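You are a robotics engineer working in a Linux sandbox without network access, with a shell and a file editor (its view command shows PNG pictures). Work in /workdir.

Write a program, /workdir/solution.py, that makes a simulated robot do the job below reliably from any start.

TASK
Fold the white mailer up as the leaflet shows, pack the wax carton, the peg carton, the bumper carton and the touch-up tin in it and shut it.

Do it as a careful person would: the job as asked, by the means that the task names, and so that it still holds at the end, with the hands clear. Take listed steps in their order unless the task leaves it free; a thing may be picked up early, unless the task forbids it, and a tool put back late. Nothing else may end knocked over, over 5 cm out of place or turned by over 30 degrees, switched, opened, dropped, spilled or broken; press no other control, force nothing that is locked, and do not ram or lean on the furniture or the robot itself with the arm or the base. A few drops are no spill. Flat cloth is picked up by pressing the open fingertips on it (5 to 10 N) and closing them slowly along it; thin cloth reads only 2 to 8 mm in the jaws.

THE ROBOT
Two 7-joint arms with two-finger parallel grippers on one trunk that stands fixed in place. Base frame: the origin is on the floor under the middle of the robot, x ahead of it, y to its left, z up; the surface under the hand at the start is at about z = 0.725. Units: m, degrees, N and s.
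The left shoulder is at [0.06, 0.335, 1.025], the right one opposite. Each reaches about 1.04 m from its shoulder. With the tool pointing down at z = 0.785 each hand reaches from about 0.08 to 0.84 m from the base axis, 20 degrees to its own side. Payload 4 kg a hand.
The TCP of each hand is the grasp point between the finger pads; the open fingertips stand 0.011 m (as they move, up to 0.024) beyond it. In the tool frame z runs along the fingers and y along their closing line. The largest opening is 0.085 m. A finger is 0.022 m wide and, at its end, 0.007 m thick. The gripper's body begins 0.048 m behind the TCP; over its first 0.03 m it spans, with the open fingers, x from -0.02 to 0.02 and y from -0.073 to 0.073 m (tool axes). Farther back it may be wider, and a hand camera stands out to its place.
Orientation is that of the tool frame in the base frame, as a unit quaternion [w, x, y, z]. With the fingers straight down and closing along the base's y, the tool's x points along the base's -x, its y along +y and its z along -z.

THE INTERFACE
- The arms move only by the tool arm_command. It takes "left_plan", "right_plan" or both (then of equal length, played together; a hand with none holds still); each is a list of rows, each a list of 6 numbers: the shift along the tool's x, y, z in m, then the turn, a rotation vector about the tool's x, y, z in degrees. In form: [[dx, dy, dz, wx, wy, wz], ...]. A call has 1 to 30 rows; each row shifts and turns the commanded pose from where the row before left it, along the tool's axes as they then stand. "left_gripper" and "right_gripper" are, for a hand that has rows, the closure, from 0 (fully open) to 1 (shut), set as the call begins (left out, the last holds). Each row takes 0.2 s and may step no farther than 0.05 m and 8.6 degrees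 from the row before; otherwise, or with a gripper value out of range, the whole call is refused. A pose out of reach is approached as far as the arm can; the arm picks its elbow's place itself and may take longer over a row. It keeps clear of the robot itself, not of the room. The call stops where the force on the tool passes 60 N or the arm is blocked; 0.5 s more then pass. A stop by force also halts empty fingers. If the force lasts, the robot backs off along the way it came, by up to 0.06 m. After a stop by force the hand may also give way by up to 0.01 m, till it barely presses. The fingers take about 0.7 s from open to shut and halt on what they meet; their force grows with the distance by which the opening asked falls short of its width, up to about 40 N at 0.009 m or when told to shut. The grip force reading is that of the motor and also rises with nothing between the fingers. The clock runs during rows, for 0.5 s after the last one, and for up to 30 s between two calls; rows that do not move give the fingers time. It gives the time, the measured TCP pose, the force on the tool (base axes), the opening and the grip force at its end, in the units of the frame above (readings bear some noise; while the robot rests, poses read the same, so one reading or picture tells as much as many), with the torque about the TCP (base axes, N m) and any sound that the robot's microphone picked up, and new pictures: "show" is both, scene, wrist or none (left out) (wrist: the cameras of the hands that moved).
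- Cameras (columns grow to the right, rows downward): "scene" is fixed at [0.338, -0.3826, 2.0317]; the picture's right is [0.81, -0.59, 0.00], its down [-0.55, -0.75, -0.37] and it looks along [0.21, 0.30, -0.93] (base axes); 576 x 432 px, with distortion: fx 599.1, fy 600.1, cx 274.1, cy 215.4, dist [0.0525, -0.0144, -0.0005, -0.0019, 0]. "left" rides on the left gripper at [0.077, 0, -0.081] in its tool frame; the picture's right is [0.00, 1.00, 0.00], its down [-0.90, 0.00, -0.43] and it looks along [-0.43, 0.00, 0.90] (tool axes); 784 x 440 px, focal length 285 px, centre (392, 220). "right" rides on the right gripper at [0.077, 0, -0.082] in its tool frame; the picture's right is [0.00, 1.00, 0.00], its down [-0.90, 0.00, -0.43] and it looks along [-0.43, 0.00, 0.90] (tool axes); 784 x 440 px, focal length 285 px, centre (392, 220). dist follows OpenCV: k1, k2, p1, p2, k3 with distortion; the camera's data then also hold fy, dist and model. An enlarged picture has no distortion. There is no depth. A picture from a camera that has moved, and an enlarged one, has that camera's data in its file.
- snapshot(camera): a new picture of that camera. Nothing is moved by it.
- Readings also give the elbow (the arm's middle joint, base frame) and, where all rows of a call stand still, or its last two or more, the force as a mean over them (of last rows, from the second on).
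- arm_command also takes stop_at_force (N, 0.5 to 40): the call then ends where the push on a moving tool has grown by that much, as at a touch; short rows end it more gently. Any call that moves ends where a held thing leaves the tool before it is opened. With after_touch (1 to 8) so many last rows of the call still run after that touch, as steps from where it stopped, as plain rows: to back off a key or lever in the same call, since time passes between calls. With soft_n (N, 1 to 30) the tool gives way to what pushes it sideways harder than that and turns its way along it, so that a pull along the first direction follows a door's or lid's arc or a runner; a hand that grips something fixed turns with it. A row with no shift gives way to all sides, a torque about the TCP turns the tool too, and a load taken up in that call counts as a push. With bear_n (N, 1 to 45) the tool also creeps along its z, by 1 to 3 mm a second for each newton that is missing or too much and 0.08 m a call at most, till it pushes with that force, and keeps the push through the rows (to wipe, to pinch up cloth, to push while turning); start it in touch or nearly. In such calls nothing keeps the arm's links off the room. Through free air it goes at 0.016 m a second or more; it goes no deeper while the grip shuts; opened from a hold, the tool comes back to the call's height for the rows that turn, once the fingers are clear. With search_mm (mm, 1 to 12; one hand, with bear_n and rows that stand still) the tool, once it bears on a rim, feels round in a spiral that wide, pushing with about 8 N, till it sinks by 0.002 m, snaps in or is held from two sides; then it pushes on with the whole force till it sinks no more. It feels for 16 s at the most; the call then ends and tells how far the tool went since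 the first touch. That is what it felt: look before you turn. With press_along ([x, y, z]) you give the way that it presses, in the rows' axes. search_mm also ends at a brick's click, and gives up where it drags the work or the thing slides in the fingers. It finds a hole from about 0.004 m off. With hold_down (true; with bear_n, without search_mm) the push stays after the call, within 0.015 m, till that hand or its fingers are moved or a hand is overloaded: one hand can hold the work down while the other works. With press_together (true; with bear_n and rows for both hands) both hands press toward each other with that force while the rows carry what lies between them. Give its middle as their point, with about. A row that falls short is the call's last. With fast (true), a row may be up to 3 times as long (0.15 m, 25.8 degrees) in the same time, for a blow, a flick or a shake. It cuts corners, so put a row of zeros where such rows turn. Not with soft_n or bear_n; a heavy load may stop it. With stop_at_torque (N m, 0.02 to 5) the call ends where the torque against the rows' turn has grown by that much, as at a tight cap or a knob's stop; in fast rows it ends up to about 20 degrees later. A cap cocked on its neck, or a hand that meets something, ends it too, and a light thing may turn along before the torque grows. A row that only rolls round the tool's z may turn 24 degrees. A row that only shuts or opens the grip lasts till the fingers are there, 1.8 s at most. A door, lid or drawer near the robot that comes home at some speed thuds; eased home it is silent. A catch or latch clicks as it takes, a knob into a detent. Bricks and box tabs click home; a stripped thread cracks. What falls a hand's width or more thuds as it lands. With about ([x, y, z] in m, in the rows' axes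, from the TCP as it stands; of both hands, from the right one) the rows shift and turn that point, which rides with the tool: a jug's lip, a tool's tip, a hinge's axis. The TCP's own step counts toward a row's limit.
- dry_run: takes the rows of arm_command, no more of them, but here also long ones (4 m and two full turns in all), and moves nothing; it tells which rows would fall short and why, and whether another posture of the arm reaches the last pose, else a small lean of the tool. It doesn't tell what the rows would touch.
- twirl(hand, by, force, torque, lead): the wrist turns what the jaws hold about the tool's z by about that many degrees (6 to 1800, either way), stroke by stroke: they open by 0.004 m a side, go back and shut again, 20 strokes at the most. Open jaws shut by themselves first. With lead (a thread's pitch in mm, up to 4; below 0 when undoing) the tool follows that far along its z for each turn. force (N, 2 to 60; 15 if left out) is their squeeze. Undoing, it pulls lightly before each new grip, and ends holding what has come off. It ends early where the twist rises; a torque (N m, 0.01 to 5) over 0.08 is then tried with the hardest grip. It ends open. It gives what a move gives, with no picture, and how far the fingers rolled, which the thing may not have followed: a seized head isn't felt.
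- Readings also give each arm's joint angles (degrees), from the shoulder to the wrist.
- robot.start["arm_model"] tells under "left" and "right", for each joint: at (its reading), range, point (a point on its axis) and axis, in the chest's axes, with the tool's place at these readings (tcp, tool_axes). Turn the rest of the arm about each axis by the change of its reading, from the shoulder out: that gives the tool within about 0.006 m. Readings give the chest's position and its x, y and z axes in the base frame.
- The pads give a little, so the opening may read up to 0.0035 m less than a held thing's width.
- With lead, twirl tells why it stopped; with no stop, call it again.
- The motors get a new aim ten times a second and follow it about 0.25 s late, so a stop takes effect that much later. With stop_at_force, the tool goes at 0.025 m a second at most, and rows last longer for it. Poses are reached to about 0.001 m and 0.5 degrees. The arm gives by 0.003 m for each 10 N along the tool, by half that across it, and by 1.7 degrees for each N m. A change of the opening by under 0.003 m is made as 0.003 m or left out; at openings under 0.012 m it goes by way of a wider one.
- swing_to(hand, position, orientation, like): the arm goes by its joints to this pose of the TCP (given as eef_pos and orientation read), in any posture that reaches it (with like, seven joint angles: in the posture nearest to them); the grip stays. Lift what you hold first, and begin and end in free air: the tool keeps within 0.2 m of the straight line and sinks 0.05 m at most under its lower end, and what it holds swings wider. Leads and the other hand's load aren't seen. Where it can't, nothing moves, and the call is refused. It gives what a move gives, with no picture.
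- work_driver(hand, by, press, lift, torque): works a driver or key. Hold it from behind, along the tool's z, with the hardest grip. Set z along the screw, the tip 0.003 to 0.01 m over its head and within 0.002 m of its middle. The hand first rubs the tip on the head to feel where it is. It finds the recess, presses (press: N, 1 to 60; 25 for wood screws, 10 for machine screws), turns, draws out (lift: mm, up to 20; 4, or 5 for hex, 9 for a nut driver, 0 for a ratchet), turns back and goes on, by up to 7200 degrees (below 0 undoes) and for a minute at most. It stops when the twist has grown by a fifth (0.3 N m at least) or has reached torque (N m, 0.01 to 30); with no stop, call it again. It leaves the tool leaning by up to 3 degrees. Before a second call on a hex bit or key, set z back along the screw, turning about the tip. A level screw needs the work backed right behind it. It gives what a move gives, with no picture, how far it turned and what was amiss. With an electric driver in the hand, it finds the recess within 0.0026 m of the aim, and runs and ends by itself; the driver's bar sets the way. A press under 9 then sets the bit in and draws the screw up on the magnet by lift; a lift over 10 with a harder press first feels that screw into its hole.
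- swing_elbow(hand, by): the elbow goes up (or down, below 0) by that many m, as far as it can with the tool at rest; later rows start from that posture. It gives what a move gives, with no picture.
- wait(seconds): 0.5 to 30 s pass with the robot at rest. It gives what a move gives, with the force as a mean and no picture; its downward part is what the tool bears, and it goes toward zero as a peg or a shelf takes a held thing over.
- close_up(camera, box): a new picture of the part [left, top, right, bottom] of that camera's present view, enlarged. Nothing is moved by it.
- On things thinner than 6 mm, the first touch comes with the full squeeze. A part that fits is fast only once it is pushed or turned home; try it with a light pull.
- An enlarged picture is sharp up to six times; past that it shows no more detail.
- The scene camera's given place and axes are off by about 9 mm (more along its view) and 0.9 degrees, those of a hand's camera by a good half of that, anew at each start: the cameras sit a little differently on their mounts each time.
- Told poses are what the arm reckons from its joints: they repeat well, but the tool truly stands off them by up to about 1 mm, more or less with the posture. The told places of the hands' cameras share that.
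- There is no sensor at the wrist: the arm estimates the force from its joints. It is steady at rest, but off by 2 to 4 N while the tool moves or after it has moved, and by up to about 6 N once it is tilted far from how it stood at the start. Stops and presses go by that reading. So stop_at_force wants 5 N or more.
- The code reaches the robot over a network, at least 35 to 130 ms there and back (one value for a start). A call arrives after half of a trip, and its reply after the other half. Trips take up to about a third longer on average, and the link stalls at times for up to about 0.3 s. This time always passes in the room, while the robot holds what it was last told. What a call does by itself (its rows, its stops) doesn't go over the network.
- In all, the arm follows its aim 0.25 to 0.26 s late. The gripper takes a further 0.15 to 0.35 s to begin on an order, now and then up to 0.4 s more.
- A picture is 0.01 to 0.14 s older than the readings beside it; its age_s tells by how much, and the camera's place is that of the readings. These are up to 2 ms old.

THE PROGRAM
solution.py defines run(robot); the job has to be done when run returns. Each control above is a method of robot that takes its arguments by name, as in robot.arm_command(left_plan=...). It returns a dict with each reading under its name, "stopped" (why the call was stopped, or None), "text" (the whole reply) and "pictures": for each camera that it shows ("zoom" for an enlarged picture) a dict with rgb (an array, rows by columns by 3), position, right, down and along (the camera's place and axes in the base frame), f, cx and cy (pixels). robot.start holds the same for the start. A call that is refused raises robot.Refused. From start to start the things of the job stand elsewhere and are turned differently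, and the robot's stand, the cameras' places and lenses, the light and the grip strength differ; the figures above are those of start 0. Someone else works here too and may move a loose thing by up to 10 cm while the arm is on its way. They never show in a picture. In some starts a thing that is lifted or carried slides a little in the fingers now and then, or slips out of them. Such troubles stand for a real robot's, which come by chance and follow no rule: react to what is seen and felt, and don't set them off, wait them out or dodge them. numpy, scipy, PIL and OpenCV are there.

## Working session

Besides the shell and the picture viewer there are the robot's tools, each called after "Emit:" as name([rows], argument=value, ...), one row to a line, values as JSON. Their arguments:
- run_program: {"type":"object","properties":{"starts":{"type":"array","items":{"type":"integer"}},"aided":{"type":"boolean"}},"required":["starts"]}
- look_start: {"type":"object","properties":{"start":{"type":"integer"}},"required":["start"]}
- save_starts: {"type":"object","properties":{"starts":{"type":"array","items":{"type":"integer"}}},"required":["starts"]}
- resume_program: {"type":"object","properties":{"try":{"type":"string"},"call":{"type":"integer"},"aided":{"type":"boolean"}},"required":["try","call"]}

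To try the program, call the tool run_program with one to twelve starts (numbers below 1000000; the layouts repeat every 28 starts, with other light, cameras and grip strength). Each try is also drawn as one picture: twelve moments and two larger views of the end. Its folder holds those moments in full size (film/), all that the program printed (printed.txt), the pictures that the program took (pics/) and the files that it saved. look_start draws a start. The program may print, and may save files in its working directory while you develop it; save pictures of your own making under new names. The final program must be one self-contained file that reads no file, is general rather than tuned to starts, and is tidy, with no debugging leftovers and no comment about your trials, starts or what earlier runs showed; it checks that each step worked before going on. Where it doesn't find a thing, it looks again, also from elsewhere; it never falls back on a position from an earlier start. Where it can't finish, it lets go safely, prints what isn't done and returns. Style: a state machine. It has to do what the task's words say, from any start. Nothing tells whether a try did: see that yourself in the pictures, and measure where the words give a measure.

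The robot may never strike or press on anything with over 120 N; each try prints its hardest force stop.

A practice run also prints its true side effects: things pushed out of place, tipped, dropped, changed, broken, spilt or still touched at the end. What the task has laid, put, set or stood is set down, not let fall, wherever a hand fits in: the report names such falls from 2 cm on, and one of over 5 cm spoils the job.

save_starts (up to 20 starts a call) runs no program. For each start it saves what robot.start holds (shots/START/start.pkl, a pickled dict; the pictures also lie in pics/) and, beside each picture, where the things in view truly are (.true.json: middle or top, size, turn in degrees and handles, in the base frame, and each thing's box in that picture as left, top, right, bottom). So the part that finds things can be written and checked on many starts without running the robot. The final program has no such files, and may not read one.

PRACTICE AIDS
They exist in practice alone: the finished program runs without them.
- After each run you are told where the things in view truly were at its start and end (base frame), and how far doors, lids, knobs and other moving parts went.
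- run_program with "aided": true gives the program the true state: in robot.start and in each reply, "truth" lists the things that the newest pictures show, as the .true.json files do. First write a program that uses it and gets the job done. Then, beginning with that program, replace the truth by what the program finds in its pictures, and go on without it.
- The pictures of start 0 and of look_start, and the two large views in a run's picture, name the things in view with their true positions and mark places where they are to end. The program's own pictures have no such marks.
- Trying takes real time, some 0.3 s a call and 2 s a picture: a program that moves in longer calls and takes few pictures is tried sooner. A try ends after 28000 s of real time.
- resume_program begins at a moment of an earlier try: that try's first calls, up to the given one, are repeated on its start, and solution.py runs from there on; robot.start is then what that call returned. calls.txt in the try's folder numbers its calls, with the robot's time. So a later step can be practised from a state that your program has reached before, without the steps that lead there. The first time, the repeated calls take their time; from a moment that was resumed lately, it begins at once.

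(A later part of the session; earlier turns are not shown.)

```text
truly, parts that move: white mailer left front ear turns from 90 (shut) to 0 (open) degrees: -0 at the start, -76 to 157.1 on the way, 89.6 at the end; white mailer left outer wall turns from 90 (shut) to 0 (open) degrees: 0 at the start, -0.6 to 90.4 on the way, 89.6 at the end; white mailer front wall turns from 90 (shut) to 0 (open) degrees: 0 at the start, 0 to 160.7 on the way, 89.2 at the end; white mailer left wall top turns from 90 (shut) to 0 (open) degrees: 0 at the start, -0.1 to 97.5 on the way, 91.3 at the end; white mailer left inner wall turns from 90 (shut) to 0 (open) degrees: 0 at the start, 0 to 109.5 on the way, 88 at the end; white mailer right inner wall turns from 90 (shut) to 0 (open) degrees: 0 at the start, 0 to 109.2 on the way, 88.4 at the end; white mailer right wall top turns from 90 (shut) to 0 (open) degrees: 0 at the start, -0.1 to 98.7 on the way, 91 at the end; white mailer right back ear turns from 90 (shut) to 0 (open) degrees: 0 at the start, -78.8 to 157.2 on the way, 89.6 at the end
solution.py:1143: RuntimeWarning: divide by zero encountered in scalar divide
  DBG['item'] = list(zip(own, area)); DBG['peaks'] = DBG.get('peaks', []) + [(peak[:2], (own / (area + 1)).max().round(2), (around.sum() / own.sum()).round(2))]
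solution.py:1143: RuntimeWarning: invalid value encountered in scalar divide
  DBG['item'] = list(zip(own, area)); DBG['peaks'] = DBG.get('peaks', []) + [(peak[:2], (own / (area + 1)).max().round(2), (around.sum() / own.sum()).round(2))]

start 63: the program ran to its end; ended at 783 s after 425 calls; force stops 0; side effects: none; picture: runs/051_start63/film.png
truly, at the start (base frame, m): white mailer middle [0.56, 0.028, 0.726], turned -64.0 degrees; wax carton middle [0.719, 0.349, 0.733], turned -105.0 degrees; white mailer inside top [0.564, 0.029, 0.728], turned -64.0 degrees; peg carton middle [0.492, 0.462, 0.735], turned 21.0 degrees; bumper carton middle [0.777, -0.354, 0.734], turned 22.0 degrees; touch-up tin middle [0.853, -0.11, 0.737], turned -121.0 degrees; white mailer left back ear middle [0.589, 0.193, 0.726], turned to 0.0 degrees (shut 90.0, open 0.0); white mailer left inner wall middle [0.464, 0.222, 0.726], turned to 0.0 degrees (shut 90.0, open 0.0); white mailer left wall top middle [0.48, 0.189, 0.726], turned to 0.0 degrees (shut 90.0, open 0.0); white mailer left outer wall middle [0.497, 0.155, 0.726], turned to 0.0 degrees (shut 90.0, open 0.0); white mailer left lid wing middle [0.686, 0.226, 0.726], turned to 0.0 degrees (shut 90.0, open 0.0); white mailer left front ear middle [0.411, 0.104, 0.726], turned to -0.0 degrees (shut 90.0, open 0.0); white mailer back wall middle [0.651, 0.072, 0.726], turned to -0.0 degrees (shut 90.0, open 0.0); white mailer front wall middle [0.47, -0.017, 0.726], turned to 0.0 degrees (shut 90.0, open 0.0); white mailer right front ear middle [0.531, -0.137, 0.726], turned to -0.0 degrees (shut 90.0, open 0.0); white mailer lid middle [0.739, 0.116, 0.726], turned to -0.0 degrees (shut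 90.0, open 0.0)
truly, at the end (base frame, m): white mailer middle [0.511, 0.0, 0.726], turned -89.0 degrees; wax carton middle [0.512, 0.065, 0.736], turned -177.0 degrees; white mailer inside top [0.515, 0.001, 0.728], turned -89.0 degrees; peg carton middle [0.514, -0.062, 0.738], turned 0.0 degrees; bumper carton middle [0.777, -0.354, 0.734], turned 22.0 degrees; touch-up tin middle [0.705, -0.29, 0.737], turned -121.0 degrees; white mailer tuck flap middle [0.632, 0.002, 0.945], turned to 0.0 degrees (shut 90.0, open 0.0); white mailer left lid wing middle [0.598, 0.124, 0.857], turned to 0.1 degrees (shut 90.0, open 0.0); white mailer right lid wing middle [0.599, -0.121, 0.858], turned to 6.4 degrees (shut 90.0, open 0.0); white mailer left wall top middle [0.509, 0.106, 0.794], turned to 91.9 degrees (shut 90.0, open 0.0); white mailer lid middle [0.599, 0.002, 0.855], turned to -20.8 degrees (shut 90.0, open 0.0); white mailer right wall top middle [0.513, -0.105, 0.794], turned to 93.7 degrees (shut 90.0, open 0.0); white mailer left outer wall middle [0.509, 0.109, 0.761], turned to 89.6 degrees (shut 90.0, open 0.0); white mailer left inner wall middle [0.51, 0.102, 0.761], turned to 87.5 degrees (shut 90.0, open 0.0); white mailer right outer wall middle [0.513, -0.108, 0.761], turned to 89.6 degrees (shut 90.0, open 0.0); white mailer right inner wall middle [0.513, -0.101, 0.761], turned to 85.7 degrees (shut 90.0, open 0.0)
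truly, parts that move: white mailer left back ear turns from 90 (shut) to 0 (open) degrees: 0 at the start, -38.7 to 152.7 on the way, 89.6 at the end; white mailer left inner wall turns from 90 (shut) to 0 (open) degrees: 0 at the start, 0 to 112.6 on the way, 87.5 at the end; white mailer left wall top turns from 90 (shut) to 0 (open) degrees: 0 at the start, -0.1 to 93.7 on the way, 91.9 at the end; white mailer left outer wall turns from 90 (shut) to 0 (open) degrees: 0 at the start, -0.6 to 90.3 on the way, 89.6 at the end; white mailer left lid wing turns from 90 (shut) to 0 (open) degrees: 0 at the start, 0 to 0.1 on the way, 0.1 at the end; white mailer left front ear turns from 90 (shut) to 0 (open) degrees: -0 at the start, -76.3 to 159.8 on the way, 89.6 at the end; white mailer back wall turns from 90 (shut) to 0 (open) degrees: -0 at the start, -0 to 161.4 on the way, 90.6 at the end; white mailer front wall turns from 90 (shut) to 0 (open) degrees: 0 at the start, 0 to 160.8 on the way, 89.3 at the end
Not done: could not pack the bumper carton

start 64: the program ran to its end; ended at 1086 s after 527 calls; force stops 0; side effects: none; picture: runs/051_start64/film.png
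truly, at the start (base frame, m): white mailer middle [0.689, -0.015, 0.726], turned 62.0 degrees; wax carton middle [0.659, 0.276, 0.733], turned -22.0 degrees; white mailer inside top [0.685, -0.013, 0.728], turned 62.0 degrees; peg carton middle [0.65, 0.373, 0.735], turned 176.0 degrees; bumper carton middle [0.72, -0.368, 0.734], turned 156.0 degrees; touch-up tin middle [0.622, -0.356, 0.737], turned -162.0 degrees; white mailer right lid wing middle [0.568, 0.187, 0.726], turned to 0.0 degrees (shut 90.0, open 0.0); white mailer tuck flap middle [0.428, 0.122, 0.726], turned to -0.0 degrees (shut 90.0, open 0.0); white mailer lid middle [0.512, 0.078, 0.726], turned to 0.0 degrees (shut 90.0, open 0.0); white mailer right back ear middle [0.664, 0.151, 0.726], turned to 0.0 degrees (shut 90.0, open 0.0); white mailer left inner wall middle [0.588, -0.207, 0.726], turned to 0.0 degrees (shut 90.0, open 0.0); white mailer left wall top middle [0.605, -0.174, 0.726], turned to 0.0 degrees (shut 90.0, open 0.0); white mailer left back ear middle [0.538, -0.088, 0.726], turned to 0.0 degrees (shut 90.0, open 0.0); white mailer left outer wall middle [0.622, -0.141, 0.726], turned to 0.0 degrees (shut 90.0, open 0.0); white mailer back wall middle [0.6, 0.032, 0.726], turned to -0.0 degrees (shut 90.0, open 0.0); white mailer left lid wing middle [0.454, -0.03, 0.726], turned to 0.0 degrees (shut 90.0, open 0.0)
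truly, at the end (base frame, m): white mailer right wall top middle [0.519, -0.112, 0.794], turned to 91.7 degrees (shut 90.0, open 0.0); white mailer left wall top middle [0.523, 0.098, 0.794], turned to 92.2 degrees (shut 90.0, open 0.0); white mailer lid middle [0.521, -0.007, 0.792], turned to 90.9 degrees (shut 90.0, open 0.0); white mailer right lid wing middle [0.519, -0.104, 0.767], turned to 90.0 degrees (shut 90.0, open 0.0); white mailer left lid wing middle [0.523, 0.09, 0.767], turned to 90.3 degrees (shut 90.0, open 0.0); white mailer right outer wall middle [0.519, -0.116, 0.761], turned to 89.6 degrees (shut 90.0, open 0.0); white mailer right inner wall middle [0.519, -0.108, 0.761], turned to 87.7 degrees (shut 90.0, open 0.0); white mailer left outer wall middle [0.523, 0.101, 0.761], turned to 89.6 degrees (shut 90.0, open 0.0); white mailer left inner wall middle [0.523, 0.094, 0.761], turned to 87.1 degrees (shut 90.0, open 0.0); white mailer front wall middle [0.454, -0.006, 0.76], turned to 89.2 degrees (shut 90.0, open 0.0); white mailer tuck flap middle [0.457, -0.006, 0.759], turned to 88.7 degrees (shut 90.0, open 0.0); white mailer back wall middle [0.587, -0.008, 0.761], turned to 91.1 degrees (shut 90.0, open 0.0)
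truly, parts that move: white mailer right lid wing turns from 90 (shut) to 0 (open) degrees: 0 at the start, -19.5 to 172 on the way, 90 at the end; white mailer tuck flap turns from 90 (shut) to 0 (open) degrees: -0 at the start, -0 to 115.9 on the way, 88.7 at the end; white mailer lid turns from 90 (shut) to 0 (open) degrees: 0 at the start, -64.8 to 90.9 on the way, 90.9 at the end; white mailer right back ear turns from 90 (shut) to 0 (open) degrees: 0 at the start, -78.9 to 156.8 on the way, 89.6 at the end; white mailer left inner wall turns from 90 (shut) to 0 (open) degrees: 0 at the start, 0 to 109.4 on the way, 87.1 at the end; white mailer left wall top turns from 90 (shut) to 0 (open) degrees: 0 at the start, -0.1 to 97.7 on the way, 92.2 at the end; white mailer left back ear turns from 90 (shut) to 0 (open) degrees: 0 at the start, -39.6 to 157.7 on the way, 89.6 at the end; white mailer left outer wall turns from 90 (shut) to 0 (open) degrees: 0 at the start, -0.6 to 90.4 on the way, 89.6 at the end
solution.py:1143: RuntimeWarning: divide by zero encountered in scalar divide
  DBG['item'] = list(zip(own, area)); DBG['peaks'] = DBG.get('peaks', []) + [(peak[:2], (own / (area + 1)).max().round(2), (around.sum() / own.sum()).round(2))]
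solution.py:1143: RuntimeWarning: invalid value encountered in scalar divide
  DBG['item'] = list(zip(own, area)); DBG['peaks'] = DBG.get('peaks', []) + [(peak[:2], (own / (area + 1)).max().round(2), (around.sum() / own.sum()).round(2))]

start 65: the program ran to its end; ended at 922 s after 485 calls; force stops 0; side effects: none; picture: runs/051_start65/film.png
truly, at the start (base frame, m): white mailer middle [0.562, 0.037, 0.726], turned -70.0 degrees; wax carton middle [0.626, 0.329, 0.733], turned -159.0 degrees; white mailer inside top [0.566, 0.038, 0.728], turned -70.0 degrees; peg carton middle [0.508, 0.489, 0.735], turned -114.0 degrees; bumper carton middle [0.683, -0.366, 0.734], turned 71.0 degrees; touch-up tin middle [0.832, -0.167, 0.737], turned 144.0 degrees; white mailer right inner wall middle [0.637, -0.166, 0.726], turned to 0.0 degrees (shut 90.0, open 0.0); white mailer right wall top middle [0.624, -0.132, 0.726], turned to 0.0 degrees (shut 90.0, open 0.0); white mailer right front ear middle [0.515, -0.124, 0.726], turned to -0.0 degrees (shut 90.0, open 0.0); white mailer right outer wall middle [0.611, -0.097, 0.726], turned to 0.0 degrees (shut 90.0, open 0.0); white mailer left inner wall middle [0.488, 0.241, 0.726], turned to 0.0 degrees (shut 90.0, open 0.0); white mailer left wall top middle [0.501, 0.206, 0.726], turned to 0.0 degrees (shut 90.0, open 0.0); white mailer left outer wall middle [0.513, 0.171, 0.726], turned to 0.0 degrees (shut 90.0, open 0.0); white mailer left back ear middle [0.609, 0.198, 0.726], turned to 0.0 degrees (shut 90.0, open 0.0); white mailer right back ear middle [0.702, -0.056, 0.726], turned to 0.0 degrees (shut 90.0, open 0.0); white mailer left front ear middle [0.423, 0.13, 0.726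], turned to -0.0 degrees (shut 90.0, open 0.0)
truly, at the end (base frame, m): white mailer left wall top middle [0.517, 0.115, 0.794], turned to 92.2 degrees (shut 90.0, open 0.0); white mailer right wall top middle [0.527, -0.095, 0.794], turned to 92.0 degrees (shut 90.0, open 0.0); white mailer lid middle [0.522, 0.01, 0.792], turned to 90.9 degrees (shut 90.0, open 0.0); white mailer left lid wing middle [0.518, 0.107, 0.767], turned to 90.3 degrees (shut 90.0, open 0.0); white mailer right lid wing middle [0.526, -0.087, 0.767], turned to 89.8 degrees (shut 90.0, open 0.0); white mailer left outer wall middle [0.517, 0.118, 0.761], turned to 89.6 degrees (shut 90.0, open 0.0); white mailer left inner wall middle [0.518, 0.111, 0.761], turned to 87.2 degrees (shut 90.0, open 0.0); white mailer right outer wall middle [0.527, -0.098, 0.761], turned to 89.6 degrees (shut 90.0, open 0.0); white mailer right inner wall middle [0.527, -0.091, 0.761], turned to 87.4 degrees (shut 90.0, open 0.0); white mailer front wall middle [0.455, 0.007, 0.76], turned to 89.2 degrees (shut 90.0, open 0.0); white mailer tuck flap middle [0.458, 0.007, 0.759], turned to 88.7 degrees (shut 90.0, open 0.0); white mailer back wall middle [0.588, 0.013, 0.761], turned to 91.1 degrees (shut 90.0, open 0.0)
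truly, parts that move: white mailer right inner wall turns from 90 (shut) to 0 (open) degrees: 0 at the start, 0 to 109.9 on the way, 87.4 at the end; white mailer right wall top turns from 90 (shut) to 0 (open) degrees: 0 at the start, -0.1 to 98.6 on the way, 92 at the end; white mailer right front ear turns from 90 (shut) to 0 (open) degrees: -0 at the start, -77.2 to 157.8 on the way, 89.6 at the end; white mailer right outer wall turns from 90 (shut) to 0 (open) degrees: 0 at the start, -0.4 to 90.4 on the way, 89.6 at the end; white mailer left inner wall turns from 90 (shut) to 0 (open) degrees: 0 at the start, 0 to 109.9 on the way, 87.2 at the end; white mailer left wall top turns from 90 (shut) to 0 (open) degrees: 0 at the start, -0.1 to 98 on the way, 92.2 at the end; white mailer left outer wall turns from 90 (shut) to 0 (open) degrees: 0 at the start, -0.3 to 90.4 on the way, 89.6 at the end; white mailer left back ear turns from 90 (shut) to 0 (open) degrees: 0 at the start, -39.6 to 154.5 on the way, 89.6 at the end
solution.py:1143: RuntimeWarning: invalid value encountered in scalar divide
  DBG['item'] = list(zip(own, area)); DBG['peaks'] = DBG.get('peaks', []) + [(peak[:2], (own / (area + 1)).max().round(2), (around.sum() / own.sum()).round(2))]
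solution.py:1143: RuntimeWarning: divide by zero encountered in scalar divide
  DBG['item'] = list(zip(own, area)); DBG['peaks'] = DBG.get('peaks', []) + [(peak[:2], (own / (area + 1)).max().round(2), (around.sum() / own.sum()).round(2))]

start 66: the program ran to its end; ended at 955 s after 497 calls; force stops 1, the hardest at 60 N; side effects: none; picture: runs/051_start66/film.png
truly, at the start (base frame, m): white mailer middle [0.538, 0.1, 0.726], turned -100.0 degrees; wax carton middle [0.708, 0.463, 0.733], turned 12.0 degrees; white mailer inside top [0.542, 0.099, 0.728], turned -100.0 degrees; peg carton middle [0.788, 0.291, 0.735], turned -137.0 degrees; bumper carton middle [0.688, -0.157, 0.734], turned -40.0 degrees; touch-up tin middle [0.56, -0.211, 0.737], turned 36.0 degrees; white mailer left inner wall middle [0.576, 0.313, 0.726], turned to 0.0 degrees (shut 90.0, open 0.0); white mailer left wall top middle [0.57, 0.277, 0.726], turned to 0.0 degrees (shut 90.0, open 0.0); white mailer left outer wall middle [0.563, 0.24, 0.726], turned to 0.0 degrees (shut 90.0, open 0.0); white mailer left front ear middle [0.464, 0.25, 0.726], turned to -0.0 degrees (shut 90.0, open 0.0); white mailer right inner wall middle [0.5, -0.114, 0.726], turned to 0.0 degrees (shut 90.0, open 0.0); white mailer right wall top middle [0.507, -0.078, 0.726], turned to 0.0 degrees (shut 90.0, open 0.0); white mailer left back ear middle [0.66, 0.215, 0.726], turned to 0.0 degrees (shut 90.0, open 0.0); white mailer right outer wall middle [0.513, -0.041, 0.726], turned to 0.0 degrees (shut 90.0, open 0.0); white mailer right back ear middle [0.612, -0.051, 0.726], turned to 0.0 degrees (shut 90.0, open 0.0); white mailer right front ear middle [0.417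, -0.016, 0.726], turned to -0.0 degrees (shut 90.0, open 0.0)
truly, at the end (base frame, m): white mailer right wall top middle [0.511, -0.087, 0.794], turned to 91.2 degrees (shut 90.0, open 0.0); white mailer left wall top middle [0.528, 0.123, 0.794], turned to 90.6 degrees (shut 90.0, open 0.0); white mailer lid middle [0.52, 0.018, 0.792], turned to 90.9 degrees (shut 90.0, open 0.0); white mailer left lid wing middle [0.527, 0.114, 0.767], turned to 90.4 degrees (shut 90.0, open 0.0); white mailer right lid wing middle [0.511, -0.079, 0.767], turned to 90.5 degrees (shut 90.0, open 0.0); white mailer right outer wall middle [0.51, -0.09, 0.761], turned to 89.6 degrees (shut 90.0, open 0.0); white mailer left inner wall middle [0.528, 0.119, 0.761], turned to 88.8 degrees (shut 90.0, open 0.0); white mailer right inner wall middle [0.511, -0.083, 0.761], turned to 88.2 degrees (shut 90.0, open 0.0); white mailer left outer wall middle [0.528, 0.126, 0.761], turned to 89.6 degrees (shut 90.0, open 0.0); white mailer front wall middle [0.453, 0.023, 0.76], turned to 89.2 degrees (shut 90.0, open 0.0); white mailer tuck flap middle [0.456, 0.023, 0.759], turned to 88.7 degrees (shut 90.0, open 0.0); white mailer back wall middle [0.585, 0.012, 0.761], turned to 91.1 degrees (shut 90.0, open 0.0)
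truly, parts that move: white mailer left inner wall turns from 90 (shut) to 0 (open) degrees: 0 at the start, 0 to 112 on the way, 88.8 at the end; white mailer left wall top turns from 90 (shut) to 0 (open) degrees: 0 at the start, -0.1 to 94.1 on the way, 90.6 at the end; white mailer left outer wall turns from 90 (shut) to 0 (open) degrees: 0 at the start, -0.7 to 90.3 on the way, 89.6 at the end; white mailer left front ear turns from 90 (shut) to 0 (open) degrees: -0 at the start, -76.9 to 156.6 on the way, 89.6 at the end; white mailer right inner wall turns from 90 (shut) to 0 (open) degrees: 0 at the start, 0 to 108.8 on the way, 88.2 at the end; white mailer right wall top turns from 90 (shut) to 0 (open) degrees: 0 at the start, -0.1 to 98.9 on the way, 91.2 at the end; white mailer left back ear turns from 90 (shut) to 0 (open) degrees: 0 at the start, -29.4 to 152.2 on the way, 89.6 at the end; white mailer right outer wall turns from 90 (shut) to 0 (open) degrees: 0 at the start, -0.3 to 90.4 on the way, 89.6 at the end
solution.py:1143: RuntimeWarning: invalid value encountered in scalar divide
  DBG['item'] = list(zip(own, area)); DBG['peaks'] = DBG.get('peaks', []) + [(peak[:2], (own / (area + 1)).max().round(2), (around.sum() / own.sum()).round(2))]
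solution.py:1143: RuntimeWarning: divide by zero encountered in scalar divide
  DBG['item'] = list(zip(own, area)); DBG['peaks'] = DBG.get('peaks', []) + [(peak[:2], (own / (area + 1)).max().round(2), (around.sum() / own.sum()).round(2))]

start 67: the program ran to its end; ended at 970 s after 505 calls; force stops 0; side effects: none; picture: runs/051_start67/film.png
truly, at the start (base frame, m): white mailer middle [0.56, -0.016, 0.726], turned -67.0 degrees; wax carton middle [0.599, 0.387, 0.733], turned 4.0 degrees; white mailer inside top [0.564, -0.015, 0.728], turned -67.0 degrees; peg carton middle [0.703, 0.286, 0.735], turned -53.0 degrees; bumper carton middle [0.839, -0.29, 0.734], turned 172.0 degrees; touch-up tin middle [0.516, -0.282, 0.737], turned 180.0 degrees; white mailer right front ear middle [0.521, -0.179, 0.726], turned to -0.0 degrees (shut 90.0, open 0.0); white mailer right outer wall middle [0.615, -0.148, 0.726], turned to 0.0 degrees (shut 90.0, open 0.0); white mailer right wall top middle [0.63, -0.182, 0.726], turned to 0.0 degrees (shut 90.0, open 0.0); white mailer front wall middle [0.468, -0.055, 0.726], turned to 0.0 degrees (shut 90.0, open 0.0); white mailer right inner wall middle [0.644, -0.216, 0.726], turned to 0.0 degrees (shut 90.0, open 0.0); white mailer left inner wall middle [0.476, 0.183, 0.726], turned to 0.0 degrees (shut 90.0, open 0.0); white mailer left wall top middle [0.49, 0.15, 0.726], turned to 0.0 degrees (shut 90.0, open 0.0); white mailer left outer wall middle [0.505, 0.115, 0.726], turned to 0.0 degrees (shut 90.0, open 0.0); white mailer right back ear middle [0.704, -0.102, 0.726], turned to 0.0 degrees (shut 90.0, open 0.0); white mailer left back ear middle [0.599, 0.146, 0.726], turned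 to 0.0 degrees (shut 90.0, open 0.0)
truly, at the end (base frame, m): white mailer left wall top middle [0.517, 0.111, 0.794], turned to 90.6 degrees (shut 90.0, open 0.0); white mailer right wall top middle [0.516, -0.099, 0.794], turned to 92.4 degrees (shut 90.0, open 0.0); white mailer lid middle [0.516, 0.006, 0.792], turned to 90.9 degrees (shut 90.0, open 0.0); white mailer left lid wing middle [0.517, 0.103, 0.767], turned to 90.4 degrees (shut 90.0, open 0.0); white mailer right lid wing middle [0.516, -0.091, 0.767], turned to 90.5 degrees (shut 90.0, open 0.0); white mailer left outer wall middle [0.517, 0.115, 0.761], turned to 89.6 degrees (shut 90.0, open 0.0); white mailer left inner wall middle [0.517, 0.108, 0.761], turned to 88.8 degrees (shut 90.0, open 0.0); white mailer right outer wall middle [0.516, -0.102, 0.761], turned to 89.6 degrees (shut 90.0, open 0.0); white mailer right inner wall middle [0.516, -0.095, 0.761], turned to 87.0 degrees (shut 90.0, open 0.0); white mailer front wall middle [0.449, 0.007, 0.76], turned to 89.2 degrees (shut 90.0, open 0.0); white mailer tuck flap middle [0.452, 0.007, 0.759], turned to 88.7 degrees (shut 90.0, open 0.0); white mailer back wall middle [0.582, 0.006, 0.761], turned to 91.1 degrees (shut 90.0, open 0.0)
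truly, parts that move: white mailer right front ear turns from 90 (shut) to 0 (open) degrees: -0 at the start, -76.5 to 156.9 on the way, 89.6 at the end; white mailer right outer wall turns from 90 (shut) to 0 (open) degrees: 0 at the start, -0.2 to 90.4 on the way, 89.6 at the end; white mailer right wall top turns from 90 (shut) to 0 (open) degrees: 0 at the start, -0.1 to 99.1 on the way, 92.4 at the end; white mailer front wall turns from 90 (shut) to 0 (open) degrees: 0 at the start, 0 to 160.9 on the way, 89.2 at the end; white mailer right inner wall turns from 90 (shut) to 0 (open) degrees: 0 at the start, 0 to 107.3 on the way, 87 at the end; white mailer left inner wall turns from 90 (shut) to 0 (open) degrees: 0 at the start, 0 to 113.8 on the way, 88.8 at the end; white mailer left wall top turns from 90 (shut) to 0 (open) degrees: 0 at the start, -0.1 to 94 on the way, 90.6 at the end; white mailer left outer wall turns from 90 (shut) to 0 (open) degrees: 0 at the start, -0.5 to 90.3 on the way, 89.6 at the end
solution.py:1143: RuntimeWarning: divide by zero encountered in scalar divide
  DBG['item'] = list(zip(own, area)); DBG['peaks'] = DBG.get('peaks', []) + [(peak[:2], (own / (area + 1)).max().round(2), (around.sum() / own.sum()).round(2))]
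solution.py:1143: RuntimeWarning: invalid value encountered in scalar divide
  DBG['item'] = list(zip(own, area)); DBG['peaks'] = DBG.get('peaks', []) + [(peak[:2], (own / (area + 1)).max().round(2), (around.sum() / own.sum()).round(2))]

start 69: the program ran to its end; ended at 1088 s after 557 calls; force stops 0; side effects: none; picture: runs/051_start69/film.png
truly, at the start (base frame, m): white mailer middle [0.667, -0.096, 0.726], turned 93.0 degrees; wax carton middle [0.593, 0.235, 0.733], turned 174.0 degrees; white mailer inside top [0.663, -0.096, 0.728], turned 93.0 degrees; peg carton middle [0.733, 0.3, 0.735], turned 140.0 degrees; bumper carton middle [0.492, -0.308, 0.734], turned 40.0 degrees; touch-up tin middle [0.851, -0.398, 0.737], turned -179.0 degrees; white mailer left inner wall middle [0.678, -0.313, 0.726], turned to 0.0 degrees (shut 90.0, open 0.0); white mailer left wall top middle [0.676, -0.276, 0.726], turned to 0.0 degrees (shut 90.0, open 0.0); white mailer left back ear middle [0.575, -0.236, 0.726], turned to 0.0 degrees (shut 90.0, open 0.0); white mailer left outer wall middle [0.674, -0.239, 0.726], turned to 0.0 degrees (shut 90.0, open 0.0); white mailer left lid wing middle [0.473, -0.229, 0.726], turned to 0.0 degrees (shut 90.0, open 0.0); white mailer right lid wing middle [0.461, 0.016, 0.726], turned to 0.0 degrees (shut 90.0, open 0.0); white mailer right back ear middle [0.561, 0.034, 0.726], turned to 0.0 degrees (shut 90.0, open 0.0); white mailer left front ear middle [0.773, -0.226, 0.726], turned to -0.0 degrees (shut 90.0, open 0.0); white mailer lid middle [0.468, -0.106, 0.726], turned to 0.0 degrees (shut 90.0, open 0.0); white mailer right inner wall middle [0.656, 0.12, 0.726], turned to 0.0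 degrees (shut 90.0, open 0.0)
truly, at the end (base frame, m): white mailer middle [0.515, 0.0, 0.726], turned -93.0 degrees; white mailer right wall top middle [0.51, -0.105, 0.794], turned to 91.4 degrees (shut 90.0, open 0.0); white mailer left wall top middle [0.521, 0.105, 0.795], turned to 85.5 degrees (shut 90.0, open 0.0); white mailer lid middle [0.516, 0.0, 0.792], turned to 90.9 degrees (shut 90.0, open 0.0); white mailer right lid wing middle [0.51, -0.097, 0.767], turned to 90.1 degrees (shut 90.0, open 0.0); white mailer left lid wing middle [0.521, 0.096, 0.767], turned to 90.2 degrees (shut 90.0, open 0.0); white mailer right outer wall middle [0.51, -0.109, 0.761], turned to 89.6 degrees (shut 90.0, open 0.0); white mailer right inner wall middle [0.51, -0.102, 0.761], turned to 88.0 degrees (shut 90.0, open 0.0); white mailer left inner wall middle [0.521, 0.101, 0.762], turned to 93.8 degrees (shut 90.0, open 0.0); white mailer left outer wall middle [0.521, 0.108, 0.761], turned to 89.6 degrees (shut 90.0, open 0.0); white mailer front wall middle [0.449, 0.003, 0.76], turned to 89.2 degrees (shut 90.0, open 0.0); white mailer tuck flap middle [0.452, 0.003, 0.759], turned to 88.7 degrees (shut 90.0, open 0.0); white mailer back wall middle [0.581, -0.004, 0.761], turned to 91.1 degrees (shut 90.0, open 0.0)
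truly, parts that move: white mailer left inner wall turns from 90 (shut) to 0 (open) degrees: 0 at the start, 0 to 112.5 on the way, 93.8 at the end; white mailer left wall top turns from 90 (shut) to 0 (open) degrees: 0 at the start, -0.1 to 87.9 on the way, 85.5 at the end; white mailer left back ear turns from 90 (shut) to 0 (open) degrees: 0 at the start, -34.6 to 154.7 on the way, 89.6 at the end; white mailer left outer wall turns from 90 (shut) to 0 (open) degrees: 0 at the start, -0.7 to 90.4 on the way, 89.6 at the end; white mailer left lid wing turns from 90 (shut) to 0 (open) degrees: 0 at the start, 0 to 172 on the way, 90.2 at the end; white mailer right lid wing turns from 90 (shut) to 0 (open) degrees: 0 at the start, -20.2 to 172 on the way, 90.1 at the end; white mailer right back ear turns from 90 (shut) to 0 (open) degrees: 0 at the start, -72.3 to 155.1 on the way, 89.6 at the end; white mailer left front ear turns from 90 (shut) to 0 (open) degrees: -0 at the start, -76.7 to 157.8 on the way, 89.6 at the end
solution.py:1143: RuntimeWarning: divide by zero encountered in scalar divide
  DBG['item'] = list(zip(own, area)); DBG['peaks'] = DBG.get('peaks', []) + [(peak[:2], (own / (area + 1)).max().round(2), (around.sum() / own.sum()).round(2))]
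solution.py:1143: RuntimeWarning: invalid value encountered in scalar divide
  DBG['item'] = list(zip(own, area)); DBG['peaks'] = DBG.get('peaks', []) + [(peak[:2], (own / (area + 1)).max().round(2), (around.sum() / own.sum()).round(2))]

start 70: the program ran to its end; ended at 905 s after 479 calls; force stops 1, the hardest at 60 N; side effects: none; picture: runs/051_start70/film.png
truly, at the start (base frame, m): white mailer middle [0.645, -0.17, 0.726], turned 32.0 degrees; wax carton middle [0.709, 0.208, 0.733], turned -137.0 degrees; white mailer inside top [0.643, -0.167, 0.728], turned 32.0 degrees; peg carton middle [0.533, 0.312, 0.735], turned 51.0 degrees; bumper carton middle [0.751, -0.393, 0.734], turned -155.0 degrees; touch-up tin middle [0.571, -0.52, 0.737], turned 42.0 degrees; white mailer tuck flap middle [0.487, 0.079, 0.726], turned to -0.0 degrees (shut 90.0, open 0.0); white mailer lid middle [0.538, -0.002, 0.726], turned to 0.0 degrees (shut 90.0, open 0.0); white mailer right lid wing middle [0.641, 0.065, 0.726], turned to 0.0 degrees (shut 90.0, open 0.0); white mailer left inner wall middle [0.462, -0.286, 0.726], turned to 0.0 degrees (shut 90.0, open 0.0); white mailer back wall middle [0.591, -0.085, 0.726], turned to -0.0 degrees (shut 90.0, open 0.0); white mailer left lid wing middle [0.434, -0.066, 0.726], turned to 0.0 degrees (shut 90.0, open 0.0); white mailer left wall top middle [0.493, -0.266, 0.726], turned to 0.0 degrees (shut 90.0, open 0.0); white mailer right back ear middle [0.706, -0.014, 0.726], turned to 0.0 degrees (shut 90.0, open 0.0); white mailer left outer wall middle [0.524, -0.247, 0.726], turned to 0.0 degrees (shut 90.0, open 0.0); white mailer left front ear middle [0.584, -0.326, 0.726],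 turned to -0.0 degrees (shut 90.0, open 0.0)
truly, at the end (base frame, m): white mailer middle [0.503, 0.001, 0.726], turned -92.0 degrees; wax carton middle [0.509, 0.064, 0.736], turned 178.0 degrees; white mailer inside top [0.507, 0.001, 0.728], turned -92.0 degrees; peg carton middle [0.505, -0.064, 0.738], turned -3.0 degrees; bumper carton middle [0.751, -0.393, 0.734], turned -155.0 degrees; touch-up tin middle [0.571, -0.52, 0.737], turned 42.0 degrees; white mailer tuck flap middle [0.617, -0.003, 0.947], turned to 0.0 degrees (shut 90.0, open 0.0); white mailer right lid wing middle [0.581, -0.124, 0.859], turned to 8.4 degrees (shut 90.0, open 0.0); white mailer left lid wing middle [0.593, 0.121, 0.858], turned to 0.1 degrees (shut 90.0, open 0.0); white mailer lid middle [0.588, -0.002, 0.856], turned to -18.2 degrees (shut 90.0, open 0.0); white mailer right wall top middle [0.5, -0.104, 0.794], turned to 93.8 degrees (shut 90.0, open 0.0); white mailer left wall top middle [0.507, 0.106, 0.794], turned to 91.9 degrees (shut 90.0, open 0.0); white mailer right outer wall middle [0.499, -0.107, 0.761], turned to 89.6 degrees (shut 90.0, open 0.0); white mailer right inner wall middle [0.5, -0.1, 0.761], turned to 85.6 degrees (shut 90.0, open 0.0); white mailer left outer wall middle [0.507, 0.109, 0.761], turned to 89.6 degrees (shut 90.0, open 0.0); white mailer left inner wall middle [0.507, 0.102, 0.761], turned to 87.5 degrees (shut 90.0, open 0.0)
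truly, parts that move: white mailer tuck flap turns from 90 (shut) to 0 (open) degrees: -0 at the start, -0 to -0 on the way, 0 at the end; white mailer lid turns from 90 (shut) to 0 (open) degrees: 0 at the start, -57.1 to 0 on the way, -18.2 at the end; white mailer right lid wing turns from 90 (shut) to 0 (open) degrees: 0 at the start, -20.2 to 55.8 on the way, 8.4 at the end; white mailer left inner wall turns from 90 (shut) to 0 (open) degrees: 0 at the start, 0 to 112.5 on the way, 87.5 at the end; white mailer back wall turns from 90 (shut) to 0 (open) degrees: -0 at the start, -0 to 155.8 on the way, 90.7 at the end; white mailer left lid wing turns from 90 (shut) to 0 (open) degrees: 0 at the start, 0 to 0.1 on the way, 0.1 at the end; white mailer left wall top turns from 90 (shut) to 0 (open) degrees: 0 at the start, -0.1 to 94 on the way, 91.9 at the end; white mailer right back ear turns from 90 (shut) to 0 (open) degrees: 0 at the start, -60 to 155.6 on the way, 89.6 at the end
Not done: could not pack the bumper carton

start 72: the program ran to its end; ended at 980 s after 508 calls; force stops 0; side effects: none; picture: runs/051_start72/film.png
truly, at the start (base frame, m): white mailer middle [0.533, -0.031, 0.726], turned -108.0 degrees; wax carton middle [0.777, 0.22, 0.733], turned 58.0 degrees; white mailer inside top [0.537, -0.033, 0.728], turned -108.0 degrees; peg carton middle [0.611, 0.316, 0.735], turned -17.0 degrees; bumper carton middle [0.838, -0.275, 0.734], turned -159.0 degrees; touch-up tin middle [0.607, -0.468, 0.737], turned 65.0 degrees; white mailer right inner wall middle [0.467, -0.238, 0.726], turned to 0.0 degrees (shut 90.0, open 0.0); white mailer right back ear middle [0.586, -0.19, 0.726], turned to 0.0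 degrees (shut 90.0, open 0.0); white mailer right wall top middle [0.478, -0.203, 0.726], turned to 0.0 degrees (shut 90.0, open 0.0); white mailer right outer wall middle [0.489, -0.167, 0.726], turned to 0.0 degrees (shut 90.0, open 0.0); white mailer right lid wing middle [0.686, -0.209, 0.726], turned to 0.0 degrees (shut 90.0, open 0.0); white mailer left front ear middle [0.479, 0.127, 0.726], turned to -0.0 degrees (shut 90.0, open 0.0); white mailer left wall top middle [0.587, 0.14, 0.726], turned to 0.0 degrees (shut 90.0, open 0.0); white mailer left inner wall middle [0.599, 0.175, 0.726], turned to 0.0 degrees (shut 90.0, open 0.0); white mailer left outer wall middle [0.576, 0.104, 0.726], turned to 0.0 degrees (shut 90.0, open 0.0); white mailer right front ear middle [0.397, -0.13, 0.726], turned to -0.0 degrees (shut 90.0, open 0.0)
truly, at the end (base frame, m): white mailer right wall top middle [0.52, -0.108, 0.794], turned to 91.7 degrees (shut 90.0, open 0.0); white mailer left wall top middle [0.528, 0.103, 0.794], turned to 92.3 degrees (shut 90.0, open 0.0); white mailer lid middle [0.525, -0.002, 0.792], turned to 90.9 degrees (shut 90.0, open 0.0); white mailer right lid wing middle [0.521, -0.099, 0.767], turned to 90.5 degrees (shut 90.0, open 0.0); white mailer left lid wing middle [0.528, 0.094, 0.767], turned to 90.7 degrees (shut 90.0, open 0.0); white mailer right outer wall middle [0.52, -0.111, 0.761], turned to 89.6 degrees (shut 90.0, open 0.0); white mailer right inner wall middle [0.521, -0.104, 0.761], turned to 87.7 degrees (shut 90.0, open 0.0); white mailer left outer wall middle [0.528, 0.106, 0.761], turned to 89.6 degrees (shut 90.0, open 0.0); white mailer left inner wall middle [0.528, 0.099, 0.761], turned to 87.1 degrees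 (shut 90.0, open 0.0); white mailer front wall middle [0.457, 0.0, 0.76], turned to 89.2 degrees (shut 90.0, open 0.0); white mailer tuck flap middle [0.46, 0.0, 0.759], turned to 88.7 degrees (shut 90.0, open 0.0); white mailer back wall middle [0.59, -0.005, 0.761], turned to 91.1 degrees (shut 90.0, open 0.0)
truly, parts that move: white mailer right inner wall turns from 90 (shut) to 0 (open) degrees: 0 at the start, 0 to 108.8 on the way, 87.7 at the end; white mailer right back ear turns from 90 (shut) to 0 (open) degrees: 0 at the start, -78.9 to 156.6 on the way, 89.6 at the end; white mailer right wall top turns from 90 (shut) to 0 (open) degrees: 0 at the start, -0.1 to 99.1 on the way, 91.7 at the end; white mailer right outer wall turns from 90 (shut) to 0 (open) degrees: 0 at the start, -0.3 to 90.4 on the way, 89.6 at the end; white mailer right lid wing turns from 90 (shut) to 0 (open) degrees: 0 at the start, -20.5 to 172 on the way, 90.5 at the end; white mailer left front ear turns from 90 (shut) to 0 (open) degrees: -0 at the start, -76.8 to 158.2 on the way, 89.6 at the end; white mailer left wall top turns from 90 (shut) to 0 (open) degrees: 0 at the start, -0.1 to 98.4 on the way, 92.3 at the end; white mailer left inner wall turns from 90 (shut) to 0 (open) degrees: 0 at the start, 0 to 101.2 on the way, 87.1 at the end
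solution.py:1143: RuntimeWarning: divide by zero encountered in scalar divide
  DBG['item'] = list(zip(own, area)); DBG['peaks'] = DBG.get('peaks', []) + [(peak[:2], (own / (area + 1)).max().round(2), (around.sum() / own.sum()).round(2))]

start 73: the program ran to its end; ended at 923 s after 481 calls; force stops 0; side effects: none; picture: runs/051_start73/film.png
truly, at the start (base frame, m): white mailer middle [0.577, 0.045, 0.726], turned -94.0 degrees; wax carton middle [0.721, 0.332, 0.733], turned 113.0 degrees; white mailer inside top [0.581, 0.045, 0.728], turned -94.0 degrees; peg carton middle [0.544, 0.4, 0.735], turned 48.0 degrees; bumper carton middle [0.78, -0.201, 0.734], turned 164.0 degrees; touch-up tin middle [0.732, -0.326, 0.737], turned -133.0 degrees; white mailer right inner wall middle [0.563, -0.171, 0.726], turned to 0.0 degrees (shut 90.0, open 0.0); white mailer right wall top middle [0.565, -0.134, 0.726], turned to 0.0 degrees (shut 90.0, open 0.0); white mailer right outer wall middle [0.568, -0.097, 0.726], turned to 0.0 degrees (shut 90.0, open 0.0); white mailer right front ear middle [0.469, -0.083, 0.726], turned to -0.0 degrees (shut 90.0, open 0.0); white mailer left front ear middle [0.487, 0.187, 0.726], turned to -0.0 degrees (shut 90.0, open 0.0); white mailer right back ear middle [0.667, -0.096, 0.726], turned to 0.0 degrees (shut 90.0, open 0.0); white mailer left inner wall middle [0.592, 0.262, 0.726], turned to 0.0 degrees (shut 90.0, open 0.0); white mailer left wall top middle [0.589, 0.225, 0.726], turned to 0.0 degrees (shut 90.0, open 0.0); white mailer left outer wall middle [0.587, 0.188, 0.726], turned to 0.0 degrees (shut 90.0, open 0.0); white mailer front wall middle [0.477, 0.052, 0.726],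 turned to 0.0 degrees (shut 90.0, open 0.0)
truly, at the end (base frame, m): white mailer left wall top middle [0.517, 0.11, 0.794], turned to 91.3 degrees (shut 90.0, open 0.0); white mailer right wall top middle [0.515, -0.101, 0.794], turned to 90.6 degrees (shut 90.0, open 0.0); white mailer lid middle [0.516, 0.004, 0.792], turned to 90.9 degrees (shut 90.0, open 0.0); white mailer left lid wing middle [0.517, 0.101, 0.767], turned to 90.8 degrees (shut 90.0, open 0.0); white mailer right lid wing middle [0.515, -0.093, 0.767], turned to 90.0 degrees (shut 90.0, open 0.0); white mailer left outer wall middle [0.517, 0.113, 0.761], turned to 89.6 degrees (shut 90.0, open 0.0); white mailer left inner wall middle [0.517, 0.106, 0.761], turned to 88.1 degrees (shut 90.0, open 0.0); white mailer right outer wall middle [0.515, -0.104, 0.761], turned to 89.6 degrees (shut 90.0, open 0.0); white mailer right inner wall middle [0.515, -0.097, 0.761], turned to 88.8 degrees (shut 90.0, open 0.0); white mailer front wall middle [0.449, 0.005, 0.76], turned to 89.2 degrees (shut 90.0, open 0.0); white mailer tuck flap middle [0.452, 0.005, 0.759], turned to 88.7 degrees (shut 90.0, open 0.0); white mailer back wall middle [0.582, 0.004, 0.761], turned to 91.1 degrees (shut 90.0, open 0.0)
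truly, parts that move: white mailer right inner wall turns from 90 (shut) to 0 (open) degrees: 0 at the start, 0 to 107 on the way, 88.8 at the end; white mailer right wall top turns from 90 (shut) to 0 (open) degrees: 0 at the start, -0.1 to 98.8 on the way, 90.6 at the end; white mailer right outer wall turns from 90 (shut) to 0 (open) degrees: 0 at the start, -0.3 to 90.4 on the way, 89.6 at the end; white mailer right front ear turns from 90 (shut) to 0 (open) degrees: -0 at the start, -76.7 to 160.6 on the way, 89.6 at the end; white mailer left front ear turns from 90 (shut) to 0 (open) degrees: -0 at the start, -76.7 to 158.1 on the way, 89.6 at the end; white mailer right back ear turns from 90 (shut) to 0 (open) degrees: 0 at the start, -78.9 to 155.1 on the way, 89.6 at the end; white mailer left inner wall turns from 90 (shut) to 0 (open) degrees: 0 at the start, 0 to 111.6 on the way, 88.1 at the end; white mailer left wall top turns from 90 (shut) to 0 (open) degrees: 0 at the start, -0.1 to 94.4 on the way, 91.3 at the end
solution.py:1143: RuntimeWarning: invalid value encountered in scalar divide
  DBG['item'] = list(zip(own, area)); DBG['peaks'] = DBG.get('peaks', []) + [(peak[:2], (own / (area + 1)).max().round(2), (around.sum() / own.sum()).round(2))]
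solution.py:1143: RuntimeWarning: divide by zero encountered in scalar divide
  DBG['item'] = list(zip(own, area)); DBG['peaks'] = DBG.get('peaks', []) + [(peak[:2], (own / (area + 1)).max().round(2), (around.sum() / own.sum()).round(2))]
```

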